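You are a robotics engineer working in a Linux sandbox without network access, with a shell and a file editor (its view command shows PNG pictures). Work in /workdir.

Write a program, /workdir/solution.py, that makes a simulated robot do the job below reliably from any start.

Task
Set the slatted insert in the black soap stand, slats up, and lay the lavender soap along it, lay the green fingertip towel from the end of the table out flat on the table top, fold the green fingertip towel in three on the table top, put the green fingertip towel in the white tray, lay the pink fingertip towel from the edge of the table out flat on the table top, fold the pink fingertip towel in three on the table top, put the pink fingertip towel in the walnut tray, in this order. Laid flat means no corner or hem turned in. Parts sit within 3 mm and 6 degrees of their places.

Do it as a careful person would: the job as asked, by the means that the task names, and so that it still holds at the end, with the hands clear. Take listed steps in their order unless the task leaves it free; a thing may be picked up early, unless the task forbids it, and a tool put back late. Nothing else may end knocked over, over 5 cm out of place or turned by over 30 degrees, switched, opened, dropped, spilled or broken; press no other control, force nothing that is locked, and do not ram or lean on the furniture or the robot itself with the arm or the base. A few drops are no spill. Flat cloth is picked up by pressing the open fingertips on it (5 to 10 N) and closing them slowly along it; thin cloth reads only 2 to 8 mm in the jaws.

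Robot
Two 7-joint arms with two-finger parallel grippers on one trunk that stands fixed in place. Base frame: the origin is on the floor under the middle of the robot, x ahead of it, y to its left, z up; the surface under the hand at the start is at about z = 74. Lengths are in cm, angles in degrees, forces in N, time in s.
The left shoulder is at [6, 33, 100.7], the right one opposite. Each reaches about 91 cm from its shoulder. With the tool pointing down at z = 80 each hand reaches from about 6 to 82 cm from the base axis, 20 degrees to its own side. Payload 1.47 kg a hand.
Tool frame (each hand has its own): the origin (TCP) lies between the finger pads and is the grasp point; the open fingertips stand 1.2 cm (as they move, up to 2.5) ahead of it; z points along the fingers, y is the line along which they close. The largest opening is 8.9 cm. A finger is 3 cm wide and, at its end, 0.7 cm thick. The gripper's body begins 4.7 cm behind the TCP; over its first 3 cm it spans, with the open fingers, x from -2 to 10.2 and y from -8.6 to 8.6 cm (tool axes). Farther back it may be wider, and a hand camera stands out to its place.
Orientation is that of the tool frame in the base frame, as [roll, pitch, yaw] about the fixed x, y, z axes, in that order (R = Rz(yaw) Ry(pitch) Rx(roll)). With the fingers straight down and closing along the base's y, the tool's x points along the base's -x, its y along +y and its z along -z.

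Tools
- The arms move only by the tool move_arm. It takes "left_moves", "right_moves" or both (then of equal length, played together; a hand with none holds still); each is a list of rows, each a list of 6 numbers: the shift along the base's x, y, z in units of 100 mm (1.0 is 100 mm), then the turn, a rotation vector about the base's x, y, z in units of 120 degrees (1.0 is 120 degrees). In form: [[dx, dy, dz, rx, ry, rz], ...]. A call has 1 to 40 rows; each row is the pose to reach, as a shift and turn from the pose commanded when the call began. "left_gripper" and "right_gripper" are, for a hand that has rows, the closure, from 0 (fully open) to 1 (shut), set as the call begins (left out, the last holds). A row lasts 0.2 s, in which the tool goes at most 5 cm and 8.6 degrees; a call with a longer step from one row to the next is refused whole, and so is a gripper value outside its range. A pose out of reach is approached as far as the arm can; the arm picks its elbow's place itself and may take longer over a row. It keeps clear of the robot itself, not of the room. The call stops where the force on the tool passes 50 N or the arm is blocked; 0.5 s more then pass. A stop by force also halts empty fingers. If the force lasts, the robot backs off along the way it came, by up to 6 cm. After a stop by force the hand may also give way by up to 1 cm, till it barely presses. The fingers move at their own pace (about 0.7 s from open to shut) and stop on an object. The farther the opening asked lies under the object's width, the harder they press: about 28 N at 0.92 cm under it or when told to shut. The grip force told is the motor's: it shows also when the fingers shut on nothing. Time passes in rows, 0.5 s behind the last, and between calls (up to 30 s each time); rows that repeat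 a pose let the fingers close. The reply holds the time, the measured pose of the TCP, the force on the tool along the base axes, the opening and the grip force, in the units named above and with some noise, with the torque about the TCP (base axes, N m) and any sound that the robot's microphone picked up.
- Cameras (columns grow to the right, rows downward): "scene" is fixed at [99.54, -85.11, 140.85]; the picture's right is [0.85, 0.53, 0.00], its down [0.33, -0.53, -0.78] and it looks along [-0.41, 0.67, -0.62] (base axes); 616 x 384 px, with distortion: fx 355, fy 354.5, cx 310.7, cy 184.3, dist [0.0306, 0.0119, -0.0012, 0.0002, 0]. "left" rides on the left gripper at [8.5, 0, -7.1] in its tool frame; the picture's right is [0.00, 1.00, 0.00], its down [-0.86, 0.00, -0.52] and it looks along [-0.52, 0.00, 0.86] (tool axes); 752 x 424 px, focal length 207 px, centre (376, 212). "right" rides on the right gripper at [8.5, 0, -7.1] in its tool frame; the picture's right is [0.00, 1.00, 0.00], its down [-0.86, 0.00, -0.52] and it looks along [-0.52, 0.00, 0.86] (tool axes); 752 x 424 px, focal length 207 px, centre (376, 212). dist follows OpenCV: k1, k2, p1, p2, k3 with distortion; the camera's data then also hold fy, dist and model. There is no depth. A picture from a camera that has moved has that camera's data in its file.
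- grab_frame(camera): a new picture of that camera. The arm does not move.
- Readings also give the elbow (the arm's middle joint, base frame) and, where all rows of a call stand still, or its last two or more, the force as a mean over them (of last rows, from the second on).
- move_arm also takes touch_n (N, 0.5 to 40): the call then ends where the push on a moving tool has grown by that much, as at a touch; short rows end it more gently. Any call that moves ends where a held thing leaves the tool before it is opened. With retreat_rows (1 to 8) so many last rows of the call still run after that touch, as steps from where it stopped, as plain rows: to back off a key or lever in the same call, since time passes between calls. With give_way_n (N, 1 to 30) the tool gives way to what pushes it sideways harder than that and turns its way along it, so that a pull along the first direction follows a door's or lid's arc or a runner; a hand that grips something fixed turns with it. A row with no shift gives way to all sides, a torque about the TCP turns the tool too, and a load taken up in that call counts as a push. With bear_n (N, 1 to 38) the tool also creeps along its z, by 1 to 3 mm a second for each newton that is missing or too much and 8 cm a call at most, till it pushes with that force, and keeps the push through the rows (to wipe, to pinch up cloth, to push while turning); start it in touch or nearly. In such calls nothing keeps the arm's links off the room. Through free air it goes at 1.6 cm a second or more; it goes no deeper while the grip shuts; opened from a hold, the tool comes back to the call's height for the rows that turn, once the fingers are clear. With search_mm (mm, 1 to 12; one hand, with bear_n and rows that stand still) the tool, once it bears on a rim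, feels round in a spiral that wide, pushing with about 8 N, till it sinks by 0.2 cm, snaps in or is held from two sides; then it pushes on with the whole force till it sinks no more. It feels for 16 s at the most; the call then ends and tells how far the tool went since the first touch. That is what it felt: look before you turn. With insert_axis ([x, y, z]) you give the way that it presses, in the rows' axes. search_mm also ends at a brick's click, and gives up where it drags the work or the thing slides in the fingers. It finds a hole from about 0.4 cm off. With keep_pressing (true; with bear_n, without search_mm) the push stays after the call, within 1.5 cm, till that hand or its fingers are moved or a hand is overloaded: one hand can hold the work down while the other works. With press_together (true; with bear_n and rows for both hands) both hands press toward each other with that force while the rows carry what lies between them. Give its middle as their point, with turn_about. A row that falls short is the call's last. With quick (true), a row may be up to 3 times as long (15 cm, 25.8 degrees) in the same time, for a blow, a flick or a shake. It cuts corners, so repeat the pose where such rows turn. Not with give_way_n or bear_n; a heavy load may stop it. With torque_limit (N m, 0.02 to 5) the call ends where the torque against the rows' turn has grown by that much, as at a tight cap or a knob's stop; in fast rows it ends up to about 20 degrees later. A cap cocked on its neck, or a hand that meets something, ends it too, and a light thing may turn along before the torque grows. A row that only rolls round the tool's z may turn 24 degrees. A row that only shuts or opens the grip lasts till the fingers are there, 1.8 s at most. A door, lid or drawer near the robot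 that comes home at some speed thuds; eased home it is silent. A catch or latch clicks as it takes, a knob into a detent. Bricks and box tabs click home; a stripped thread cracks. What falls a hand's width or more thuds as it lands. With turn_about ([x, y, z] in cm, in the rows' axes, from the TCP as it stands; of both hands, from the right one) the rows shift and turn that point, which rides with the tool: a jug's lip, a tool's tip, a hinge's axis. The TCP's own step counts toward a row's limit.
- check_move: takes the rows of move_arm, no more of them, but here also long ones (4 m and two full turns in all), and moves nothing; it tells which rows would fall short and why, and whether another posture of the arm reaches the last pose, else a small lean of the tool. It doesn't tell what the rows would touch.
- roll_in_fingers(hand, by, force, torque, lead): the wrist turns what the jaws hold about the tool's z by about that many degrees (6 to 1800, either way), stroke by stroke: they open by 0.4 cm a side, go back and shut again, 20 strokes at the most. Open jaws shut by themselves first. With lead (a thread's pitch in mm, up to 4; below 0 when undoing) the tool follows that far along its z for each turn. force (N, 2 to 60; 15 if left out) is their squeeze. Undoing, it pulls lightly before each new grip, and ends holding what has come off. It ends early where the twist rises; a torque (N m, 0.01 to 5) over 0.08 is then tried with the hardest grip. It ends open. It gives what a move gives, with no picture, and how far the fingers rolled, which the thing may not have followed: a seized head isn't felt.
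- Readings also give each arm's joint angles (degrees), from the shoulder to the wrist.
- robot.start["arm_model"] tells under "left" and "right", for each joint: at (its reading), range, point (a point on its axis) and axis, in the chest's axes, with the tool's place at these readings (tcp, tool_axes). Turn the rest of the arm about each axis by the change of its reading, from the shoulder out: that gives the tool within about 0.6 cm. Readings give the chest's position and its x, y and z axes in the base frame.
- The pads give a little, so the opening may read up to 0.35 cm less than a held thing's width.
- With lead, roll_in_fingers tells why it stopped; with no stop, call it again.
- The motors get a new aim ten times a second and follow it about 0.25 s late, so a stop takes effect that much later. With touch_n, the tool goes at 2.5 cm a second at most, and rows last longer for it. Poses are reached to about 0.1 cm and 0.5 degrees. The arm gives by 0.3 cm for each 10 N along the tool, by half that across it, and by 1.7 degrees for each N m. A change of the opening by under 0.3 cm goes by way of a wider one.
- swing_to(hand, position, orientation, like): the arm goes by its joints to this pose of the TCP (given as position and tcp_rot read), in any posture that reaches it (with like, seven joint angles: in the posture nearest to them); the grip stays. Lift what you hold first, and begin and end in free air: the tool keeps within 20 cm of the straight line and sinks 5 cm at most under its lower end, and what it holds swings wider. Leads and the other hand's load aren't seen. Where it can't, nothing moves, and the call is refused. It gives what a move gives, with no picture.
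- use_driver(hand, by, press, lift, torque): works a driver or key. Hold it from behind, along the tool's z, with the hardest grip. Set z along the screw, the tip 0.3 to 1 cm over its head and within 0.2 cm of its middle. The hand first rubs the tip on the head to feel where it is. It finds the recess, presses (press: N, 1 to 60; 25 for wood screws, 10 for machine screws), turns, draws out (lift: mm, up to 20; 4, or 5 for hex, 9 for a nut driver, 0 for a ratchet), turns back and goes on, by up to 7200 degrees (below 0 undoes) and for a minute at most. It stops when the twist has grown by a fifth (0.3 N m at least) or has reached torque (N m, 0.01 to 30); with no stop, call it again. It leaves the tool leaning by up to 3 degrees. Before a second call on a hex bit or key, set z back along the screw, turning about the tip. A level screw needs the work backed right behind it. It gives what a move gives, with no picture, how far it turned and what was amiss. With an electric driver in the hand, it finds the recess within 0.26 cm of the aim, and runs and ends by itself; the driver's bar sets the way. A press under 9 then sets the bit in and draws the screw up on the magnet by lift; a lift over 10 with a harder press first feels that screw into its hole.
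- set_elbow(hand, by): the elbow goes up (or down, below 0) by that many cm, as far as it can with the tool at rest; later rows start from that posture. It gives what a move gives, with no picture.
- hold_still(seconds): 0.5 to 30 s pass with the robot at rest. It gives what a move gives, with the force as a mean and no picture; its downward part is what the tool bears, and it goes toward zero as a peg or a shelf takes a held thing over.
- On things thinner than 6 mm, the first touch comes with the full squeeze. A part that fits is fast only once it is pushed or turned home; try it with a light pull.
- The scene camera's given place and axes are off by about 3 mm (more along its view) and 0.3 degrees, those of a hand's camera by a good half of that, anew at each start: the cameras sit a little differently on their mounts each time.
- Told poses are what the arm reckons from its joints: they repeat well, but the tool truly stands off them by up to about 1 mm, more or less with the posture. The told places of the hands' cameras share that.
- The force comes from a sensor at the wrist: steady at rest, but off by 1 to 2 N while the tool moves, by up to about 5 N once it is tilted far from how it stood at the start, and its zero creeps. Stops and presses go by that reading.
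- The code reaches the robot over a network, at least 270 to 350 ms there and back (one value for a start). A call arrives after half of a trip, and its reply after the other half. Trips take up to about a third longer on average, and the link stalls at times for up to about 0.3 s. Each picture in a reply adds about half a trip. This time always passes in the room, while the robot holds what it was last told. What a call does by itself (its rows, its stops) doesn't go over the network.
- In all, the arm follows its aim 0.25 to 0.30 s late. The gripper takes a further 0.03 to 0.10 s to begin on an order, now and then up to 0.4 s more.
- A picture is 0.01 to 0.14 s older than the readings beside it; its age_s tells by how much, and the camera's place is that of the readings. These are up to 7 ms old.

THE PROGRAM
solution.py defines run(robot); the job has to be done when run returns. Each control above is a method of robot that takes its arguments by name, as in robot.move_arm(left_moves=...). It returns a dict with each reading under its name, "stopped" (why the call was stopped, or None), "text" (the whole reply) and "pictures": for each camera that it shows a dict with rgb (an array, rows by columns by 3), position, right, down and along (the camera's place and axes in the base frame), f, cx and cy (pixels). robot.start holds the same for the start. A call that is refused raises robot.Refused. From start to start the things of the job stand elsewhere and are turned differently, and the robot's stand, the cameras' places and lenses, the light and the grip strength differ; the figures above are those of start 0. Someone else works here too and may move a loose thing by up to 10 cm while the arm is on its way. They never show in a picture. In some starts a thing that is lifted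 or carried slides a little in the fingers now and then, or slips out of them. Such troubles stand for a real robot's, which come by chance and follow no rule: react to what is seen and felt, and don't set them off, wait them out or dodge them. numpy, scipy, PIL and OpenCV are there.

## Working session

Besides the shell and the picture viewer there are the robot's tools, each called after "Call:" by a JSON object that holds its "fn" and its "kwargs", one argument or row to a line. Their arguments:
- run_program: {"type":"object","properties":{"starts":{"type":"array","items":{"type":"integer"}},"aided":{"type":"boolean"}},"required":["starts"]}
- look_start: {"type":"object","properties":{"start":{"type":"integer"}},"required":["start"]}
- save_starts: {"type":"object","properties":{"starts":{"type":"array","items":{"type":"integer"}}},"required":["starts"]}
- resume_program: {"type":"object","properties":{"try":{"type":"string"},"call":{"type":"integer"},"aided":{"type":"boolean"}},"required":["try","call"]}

Start 0 reads:
time: 0.0
left_position: [40.34, 22.65, 107.56]
left_tcp_rot: [180.0, 0.0, -180.0]
left_contact_force: [0.0, 0.0, 0.0]
left_torque: [0.0, 0.0, 0.0]
left_finger_gap: 8.88
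left_grasp_force: 0.1
left_joint angles: [36.4, -24.3, -15.6, 121.7, -6.4, 81.8, -156.9]
left_elbow: [0.79, 38.61, 129.51]
right_position: [58.73, -25.72, 98.54]
right_tcp_rot: [-179.9, 0.1, -180.0]
right_contact_force: [0.0, 0.0, 0.0]
right_torque: [0.0, 0.0, 0.0]
right_finger_gap: 8.88
right_grasp_force: 0.0
right_joint angles: [-55.8, 40.0, 84.7, 97.5, -40.6, 80.8, -144.9]
right_elbow: [21.1, -45.9, 122.77]
chest position: [0.02, -0.0, 100.71]
chest axes: [[1.0, 0.0004, 0.0], [-0.0004, 1.0, 0.0], [0.0, 0.0, 1.0]]
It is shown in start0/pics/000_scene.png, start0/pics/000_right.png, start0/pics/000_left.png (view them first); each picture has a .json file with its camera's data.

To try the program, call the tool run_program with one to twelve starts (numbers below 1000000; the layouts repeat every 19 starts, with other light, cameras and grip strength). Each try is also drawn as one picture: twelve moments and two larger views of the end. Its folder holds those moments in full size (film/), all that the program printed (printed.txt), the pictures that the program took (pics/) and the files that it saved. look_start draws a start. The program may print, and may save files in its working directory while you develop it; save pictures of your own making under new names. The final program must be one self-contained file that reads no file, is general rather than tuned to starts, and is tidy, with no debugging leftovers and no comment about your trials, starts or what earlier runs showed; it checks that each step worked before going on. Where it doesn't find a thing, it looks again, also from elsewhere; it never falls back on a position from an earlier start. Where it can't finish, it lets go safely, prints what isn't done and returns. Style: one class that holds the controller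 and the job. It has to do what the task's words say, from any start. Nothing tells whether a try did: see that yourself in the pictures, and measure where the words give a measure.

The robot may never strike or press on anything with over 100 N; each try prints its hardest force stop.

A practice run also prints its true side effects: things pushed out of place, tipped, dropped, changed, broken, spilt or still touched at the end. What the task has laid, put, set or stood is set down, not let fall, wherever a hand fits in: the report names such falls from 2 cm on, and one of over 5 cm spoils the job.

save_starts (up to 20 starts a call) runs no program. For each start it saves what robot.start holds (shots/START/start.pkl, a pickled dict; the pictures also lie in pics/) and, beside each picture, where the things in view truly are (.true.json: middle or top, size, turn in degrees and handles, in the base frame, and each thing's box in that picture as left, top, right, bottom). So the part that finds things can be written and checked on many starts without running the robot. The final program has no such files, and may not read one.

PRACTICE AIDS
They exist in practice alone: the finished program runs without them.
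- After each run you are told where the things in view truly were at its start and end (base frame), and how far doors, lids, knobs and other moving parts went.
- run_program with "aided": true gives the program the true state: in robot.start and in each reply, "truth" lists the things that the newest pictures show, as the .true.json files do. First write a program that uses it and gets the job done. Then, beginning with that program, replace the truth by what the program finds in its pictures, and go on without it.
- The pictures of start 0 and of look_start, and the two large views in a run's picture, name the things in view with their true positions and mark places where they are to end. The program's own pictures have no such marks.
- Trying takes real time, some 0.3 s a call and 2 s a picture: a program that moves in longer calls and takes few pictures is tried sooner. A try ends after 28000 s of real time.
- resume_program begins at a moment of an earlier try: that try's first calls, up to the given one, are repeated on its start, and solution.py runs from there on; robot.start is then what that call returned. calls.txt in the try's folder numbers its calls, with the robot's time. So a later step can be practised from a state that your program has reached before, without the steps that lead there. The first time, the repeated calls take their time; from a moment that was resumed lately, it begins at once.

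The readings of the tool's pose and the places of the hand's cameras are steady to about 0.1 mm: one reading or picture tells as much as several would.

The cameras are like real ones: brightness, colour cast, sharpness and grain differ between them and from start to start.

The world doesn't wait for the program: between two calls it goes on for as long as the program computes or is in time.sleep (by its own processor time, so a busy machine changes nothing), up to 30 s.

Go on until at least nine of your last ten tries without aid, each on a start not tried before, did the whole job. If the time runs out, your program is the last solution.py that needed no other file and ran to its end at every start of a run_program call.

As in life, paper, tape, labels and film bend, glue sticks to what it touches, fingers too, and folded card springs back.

```bash
cd /workdir; ls -laR . | head -50; nproc; free -g; python3 -c "import numpy, scipy, cv2, PIL; print(numpy.__version__, scipy.__version__, cv2.__version__, PIL.__version__)"; python3 --version; pip list 2>/dev/null
```

```text
.:
total 16
drwxr-xr-x  4 agent agent 4096 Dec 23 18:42 .
drwxr-xr-x 22 root  root  4096 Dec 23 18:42 ..
drwxr-xr-x  2 agent agent 4096 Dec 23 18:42 pics
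drwxr-xr-x  3 agent agent 4096 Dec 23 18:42 start0

./pics:
total 8
drwxr-xr-x 2 agent agent 4096 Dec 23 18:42 .
drwxr-xr-x 4 agent agent 4096 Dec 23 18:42 ..

./start0:
total 12
drwxr-xr-x 3 agent agent 4096 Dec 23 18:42 .
drwxr-xr-x 4 agent agent 4096 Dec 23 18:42 ..
drwxr-xr-x 2 agent agent 4096 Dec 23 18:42 pics

./start0/pics:
total 1224
drwxr-xr-x 2 agent agent   4096 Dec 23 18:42 .
drwxr-xr-x 3 agent agent   4096 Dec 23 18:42 ..
-rw-r--r-- 1 agent agent    193 Jan  1  1970 000_left.json
-rw-r--r-- 1 agent agent 469307 Jan  1  1970 000_left.png
-rw-r--r-- 1 agent agent    194 Jan  1  1970 000_right.json
-rw-r--r-- 1 agent agent 415817 Jan  1  1970 000_right.png
-rw-r--r-- 1 agent agent    274 Jan  1  1970 000_scene.json
-rw-r--r-- 1 agent agent 342772 Jan  1  1970 000_scene.png
2
               total        used        free      shared  buff/cache   available
Mem:               3           0           3           0           0           3
Swap:              0           0           0
2.3.5 1.16.1 4.12.0 12.3.0
Python 3.13.15
```

View /workdir/start0/pics/000_scene.png

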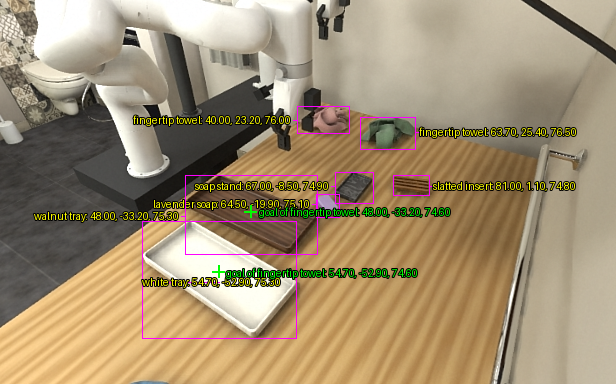

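View /workdir/start0/pics/000_right.png

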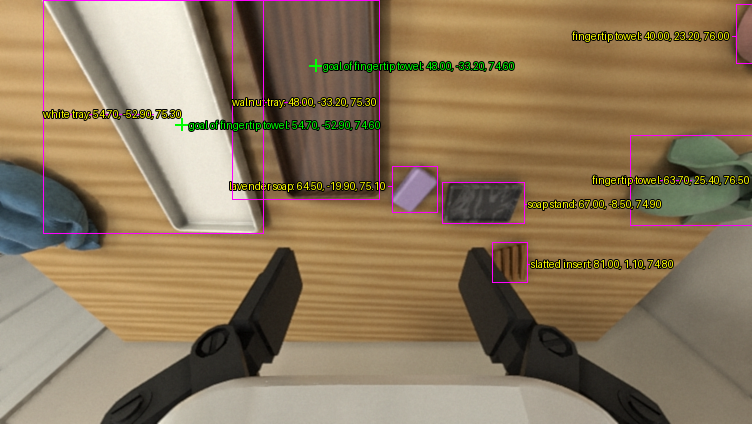

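View /workdir/start0/pics/000_left.png

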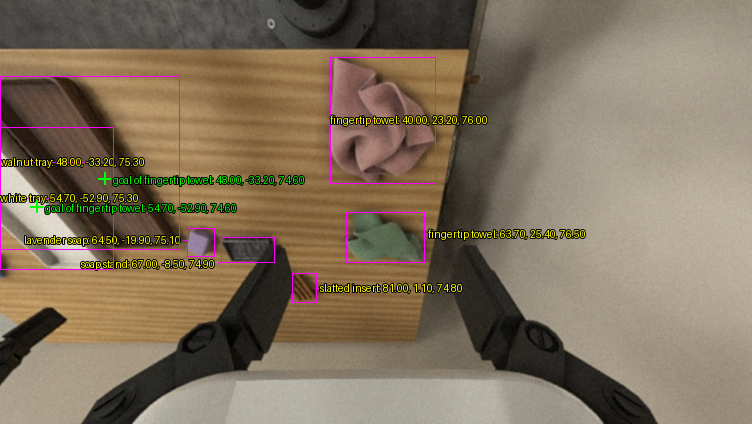

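Call:
{"fn": "save_starts", "kwargs": {
  "starts": [0,1,2,3,4,5,6,7,8,9,10,11,12,13,14,15,16,17,18]
}}

```text
shots/0: start.pkl, pics/000_scene.true.json, pics/000_right.true.json, pics/000_left.true.json
shots/1: start.pkl, pics/000_scene.true.json, pics/000_right.true.json, pics/000_left.true.json
shots/2: start.pkl, pics/000_scene.true.json, pics/000_right.true.json, pics/000_left.true.json
shots/3: start.pkl, pics/000_scene.true.json, pics/000_right.true.json, pics/000_left.true.json
shots/4: start.pkl, pics/000_scene.true.json, pics/000_right.true.json, pics/000_left.true.json
shots/5: start.pkl, pics/000_scene.true.json, pics/000_right.true.json, pics/000_left.true.json
shots/6: start.pkl, pics/000_scene.true.json, pics/000_right.true.json, pics/000_left.true.json
shots/7: start.pkl, pics/000_scene.true.json, pics/000_right.true.json, pics/000_left.true.json
shots/8: start.pkl, pics/000_scene.true.json, pics/000_right.true.json, pics/000_left.true.json
shots/9: start.pkl, pics/000_scene.true.json, pics/000_right.true.json, pics/000_left.true.json
shots/10: start.pkl, pics/000_scene.true.json, pics/000_right.true.json, pics/000_left.true.json
shots/11: start.pkl, pics/000_scene.true.json, pics/000_right.true.json, pics/000_left.true.json
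shots/12: start.pkl, pics/000_scene.true.json, pics/000_right.true.json, pics/000_left.true.json
shots/13: start.pkl, pics/000_scene.true.json, pics/000_right.true.json, pics/000_left.true.json
shots/14: start.pkl, pics/000_scene.true.json, pics/000_right.true.json, pics/000_left.true.json
shots/15: start.pkl, pics/000_scene.true.json, pics/000_right.true.json, pics/000_left.true.json
shots/16: start.pkl, pics/000_scene.true.json, pics/000_right.true.json, pics/000_left.true.json
shots/17: start.pkl, pics/000_scene.true.json, pics/000_right.true.json, pics/000_left.true.json
shots/18: start.pkl, pics/000_scene.true.json, pics/000_right.true.json, pics/000_left.true.json
```

```bash
cd /workdir; cat start0/pics/*.json; ls -R shots | head -40
```

```text
{"position": [31.83, 22.69, 114.58], "right": [0.0004, 1.0, -0.001], "down": [0.8559, 0.0002, 0.5171], "along": [0.5171, -0.0011, -0.8559], "f": 206.8, "cx": 376.0, "cy": 212.0, "age_s": 0.045}{"position": [50.26, -25.61, 105.67], "right": [0.0004, 1.0, -0.002], "down": [0.8546, 0.0006, 0.5193], "along": [0.5193, -0.0019, -0.8546], "f": 206.8, "cx": 376.0, "cy": 212.0, "age_s": 0.023}{"position": [99.54, -85.11, 140.85], "right": [0.8501, 0.5267, 0.0], "down": [0.3276, -0.5287, -0.7831], "along": [-0.4124, 0.6657, -0.6219], "f": 355.0, "cx": 310.7, "cy": 184.3, "fy": 354.5, "dist": [0.0306, 0.0119, -0.0012, 0.0002, 0], "model": "radial", "age_s": 0.081}shots:
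0
1
10
11
12
13
14
15
16
17
18
2
3
4
5
6
7
8
9

shots/0:
pics
start.pkl

shots/0/pics:
000_left.json
000_left.png
000_left.true.json
000_right.json
000_right.png
000_right.true.json
000_scene.json
000_scene.png
000_scene.true.json

shots/1:
pics
start.pkl
```

```bash
cd /workdir; cat shots/0/pics/000_scene.true.json; echo; python3 -c "
import pickle
d=pickle.load(open('shots/0/start.pkl','rb'))
for k,v in d.items():
    if k=='pictures':
        for c,p in v.items(): print(c,{a:(b.shape if hasattr(b,'shape') else b) for a,b in p.items()})
    else: print(k,':',v)
"
```

```text
{"time_s": 0.0, "things": [{"name": "slatted insert", "centre": [81.0, 1.1, 74.8], "size": [10.0, 5.6, 1.7], "yaw": 19.0, "tilt": 0, "foot_top_z": [74.0, 75.7], "box": [393, 175, 429, 195]}, {"name": "lavender soap", "centre": [64.5, -19.9, 75.1], "size": [6.8, 4.2, 2.2], "yaw": -33.0, "tilt": 0, "foot_top_z": [74.0, 76.2], "box": [316, 194, 339, 217]}, {"name": "fingertip towel", "centre": [63.7, 25.4, 76.5], "corners": [[56.8, 17.4, 74.3], [66.1, 17.0, 75.5], [71.0, 33.5, 74.8], [63.5, 33.0, 74.9]], "top_z": 81.0, "own_corners": [[68.5, 24.6, 74.3], [63.5, 16.5, 74.3], [56.8, 17.4, 74.3], [71.7, 29.7, 74.3]], "lies_open": 0.23, "box": [360, 117, 415, 149]}, {"name": "table top", "top": [70.0, -30.5, 74.0], "size": [135.0, 85.0], "yaw": -90.0}, {"name": "tray white", "top": [54.7, -52.9, 74.6], "size": [33.5, 13.5], "yaw": -2.0}, {"name": "fingertip towel", "centre": [40.0, 23.2, 76.0], "corners": [[28.1, 16.8, 74.6], [43.1, 15.2, 75.7], [49.0, 22.9, 74.3], [41.0, 33.6, 74.5]], "top_z": 80.0, "own_corners": [[43.3, 30.8, 74.3], [49.0, 22.9, 74.3], [28.0, 18.2, 74.3], [41.1, 28.5, 76.7]], "lies_open": 0.34, "box": [297, 106, 349, 133]}, {"name": "tray walnut", "top": [48.0, -33.2, 74.6], "size":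 [33.5, 13.5], "yaw": 2.0}, {"name": "walnut tray", "centre": [48.0, -33.2, 75.3], "size": [34.5, 14.5, 2.6], "yaw": 2.0, "tilt": 0, "foot_top_z": [74.0, 76.6], "box": [185, 175, 317, 254]}, {"name": "soap stand", "centre": [67.0, -8.5, 74.9], "size": [11.5, 7.1, 1.8], "yaw": -90.0, "tilt": 0, "foot_top_z": [74.0, 75.8], "box": [335, 172, 373, 203]}, {"name": "white tray", "centre": [54.7, -52.9, 75.3], "size": [34.5, 14.5, 2.6], "yaw": -2.0, "tilt": 0, "foot_top_z": [74.0, 76.6], "box": [142, 221, 296, 338]}]}
stopped : None
text : time: 0.0
left_position: [40.34, 22.65, 107.56]
left_tcp_rot: [180.0, 0.0, -180.0]
left_contact_force: [0.0, 0.0, 0.0]
left_torque: [0.0, 0.0, 0.0]
left_finger_gap: 8.88
left_grasp_force: 0.1
left_joint angles: [36.4, -24.3, -15.6, 121.7, -6.4, 81.8, -156.9]
left_elbow: [0.79, 38.61, 129.51]
right_position: [58.73, -25.72, 98.54]
right_tcp_rot: [-179.9, 0.1, -180.0]
right_contact_force: [0.0, 0.0, 0.0]
right_torque: [0.0, 0.0, 0.0]
right_finger_gap: 8.88
right_grasp_force: 0.0
right_joint angles: [-55.8, 40.0, 84.7, 97.5, -40.6, 80.8, -144.9]
right_elbow: [21.1, -45.9, 122.77]
chest position: [0.02, -0.0, 100.71]
chest axes: [[1.0, 0.0004, 0.0], [-0.0004, 1.0, 0.0], [0.0, 0.0, 1.0]]
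time : 0.0
left_position : [40.34, 22.65, 107.56]
left_tcp_rot : [180.0, 0.0, -180.0]
left_contact_force : [0.0, 0.0, 0.0]
left_torque : [0.0, 0.0, 0.0]
left_finger_gap : 8.88
left_grasp_force : 0.1
left_joint angles : [36.4, -24.3, -15.6, 121.7, -6.4, 81.8, -156.9]
left_elbow : [0.79, 38.61, 129.51]
right_position : [58.73, -25.72, 98.54]
right_tcp_rot : [-179.9, 0.1, -180.0]
right_contact_force : [0.0, 0.0, 0.0]
right_torque : [0.0, 0.0, 0.0]
right_finger_gap : 8.88
right_grasp_force : 0.0
right_joint angles : [-55.8, 40.0, 84.7, 97.5, -40.6, 80.8, -144.9]
right_elbow : [21.1, -45.9, 122.77]
chest position : [0.02, -0.0, 100.71]
chest axes : [[1.0, 0.0004, 0.0], [-0.0004, 1.0, 0.0], [0.0, 0.0, 1.0]]
scene {'position': (3,), 'right': (3,), 'down': (3,), 'along': (3,), 'f': 355.0, 'cx': 310.7, 'cy': 184.3, 'fy': 354.5, 'dist': (5,), 'model': 'radial', 'age_s': 0.081, 'rgb': (384, 616, 3)}
right {'position': (3,), 'right': (3,), 'down': (3,), 'along': (3,), 'f': 206.8, 'cx': 376.0, 'cy': 212.0, 'age_s': 0.023, 'rgb': (424, 752, 3)}
left {'position': (3,), 'right': (3,), 'down': (3,), 'along': (3,), 'f': 206.8, 'cx': 376.0, 'cy': 212.0, 'age_s': 0.045, 'rgb': (424, 752, 3)}
arm_model : {'left': {'at': [36.45, -24.29, -15.56, 121.73, -6.4, 81.83, -156.89], 'range': [[-175.0, 175.0], [-116.0, 118.0], [-175.0, 175.0], [-3.0, 181.0], [-175.0, 175.0], [-95.0, 178.0], [-175.0, 175.0]], 'point': [[6.0, 33.0, 0.0], [6.0, 33.0, 0.0], [-3.7, 40.16, 26.71], [0.85, 38.55, 28.79], [33.37, 25.61, 31.54], [33.37, 25.61, 31.54], [40.36, 22.62, 21.83]], 'axis': [[0.0, 0.0, -1.0], [0.5941, 0.8044, 0.0], [0.3309, -0.2444, -0.9115], [0.3757, 0.9202, -0.1103], [-0.9103, 0.3887, 0.1423], [0.3927, 0.9197, 0.0], [0.0001, 0.0, 1.0]], 'slides': [False, False, False, False, False, False, False], 'tcp':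 [40.36, 22.62, 6.85], 'tool_axes': [[-1.0, 0.0002, 0.0001], [0.0002, 1.0, 0.0], [-0.0001, 0.0, -1.0]]}, 'right': {'at': [-55.79, 40.01, 84.75, 97.54, -40.56, 80.8, -144.9], 'range': [[-175.0, 175.0], [-116.0, 118.0], [-175.0, 175.0], [-3.0, 181.0], [-175.0, 175.0], [-95.0, 178.0], [-175.0, 175.0]], 'point': [[6.0, -33.0, 0.0], [6.0, -33.0, 0.0], [16.59, -48.58, 22.44], [21.12, -45.94, 22.13], [52.45, -30.09, 22.52], [52.45, -30.09, 22.52], [58.69, -25.73, 12.82]], 'axis': [[0.0, 0.0, 1.0], [0.827, 0.5623, 0.0], [0.3615, -0.5317, 0.7659], [-0.3531, 0.6822, 0.6403], [0.808, 0.5674, -0.1588], [-0.5749, 0.8182, -0.0022], [0.0022, -0.0012, -1.0]], 'slides': [False, False, False, False, False, False, False], 'tcp': [58.72, -25.75, -2.16], 'tool_axes': [[-1.0, 0.0, -0.0022], [0.0, 1.0, -0.0012], [0.0022, -0.0012, -1.0]]}}
```

```bash
cd /workdir; mkdir -p tools view; cat > tools/montage.py <<'E'
import sys, cv2, numpy as np
def montage(ims, cols, out, w=None):
    ims=[cv2.imread(i) if isinstance(i,str) else i for i in ims]
    if w: ims=[cv2.resize(i,(w,int(i.shape[0]*w/i.shape[1])),interpolation=cv2.INTER_AREA if w<i.shape[1] else cv2.INTER_CUBIC) for i in ims]
    H=max(i.shape[0] for i in ims); W=max(i.shape[1] for i in ims)
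    rows=(len(ims)+cols-1)//cols
    M=np.zeros((rows*H,cols*W,3),np.uint8)
    for k,i in enumerate(ims):
        if i.ndim==2: i=cv2.cvtColor(i,cv2.COLOR_GRAY2BGR)
        M[k//cols*H:k//cols*H+i.shape[0],k%cols*W:k%cols*W+i.shape[1]]=i
    cv2.imwrite(out,M)
if __name__=='__main__':
    montage(sys.argv[4:],int(sys.argv[2]),sys.argv[1],int(sys.argv[3]) or None)
E
python3 tools/montage.py view/a.png 3 0 $(for i in 1 2 3 4 5 6 7 8 9; do echo shots/$i/pics/000_scene.png; done); python3 tools/montage.py view/b.png 3 0 $(for i in 10 11 12 13 14 15 16 17 18; do echo shots/$i/pics/000_scene.png; done)
```

```text
(no output)
```

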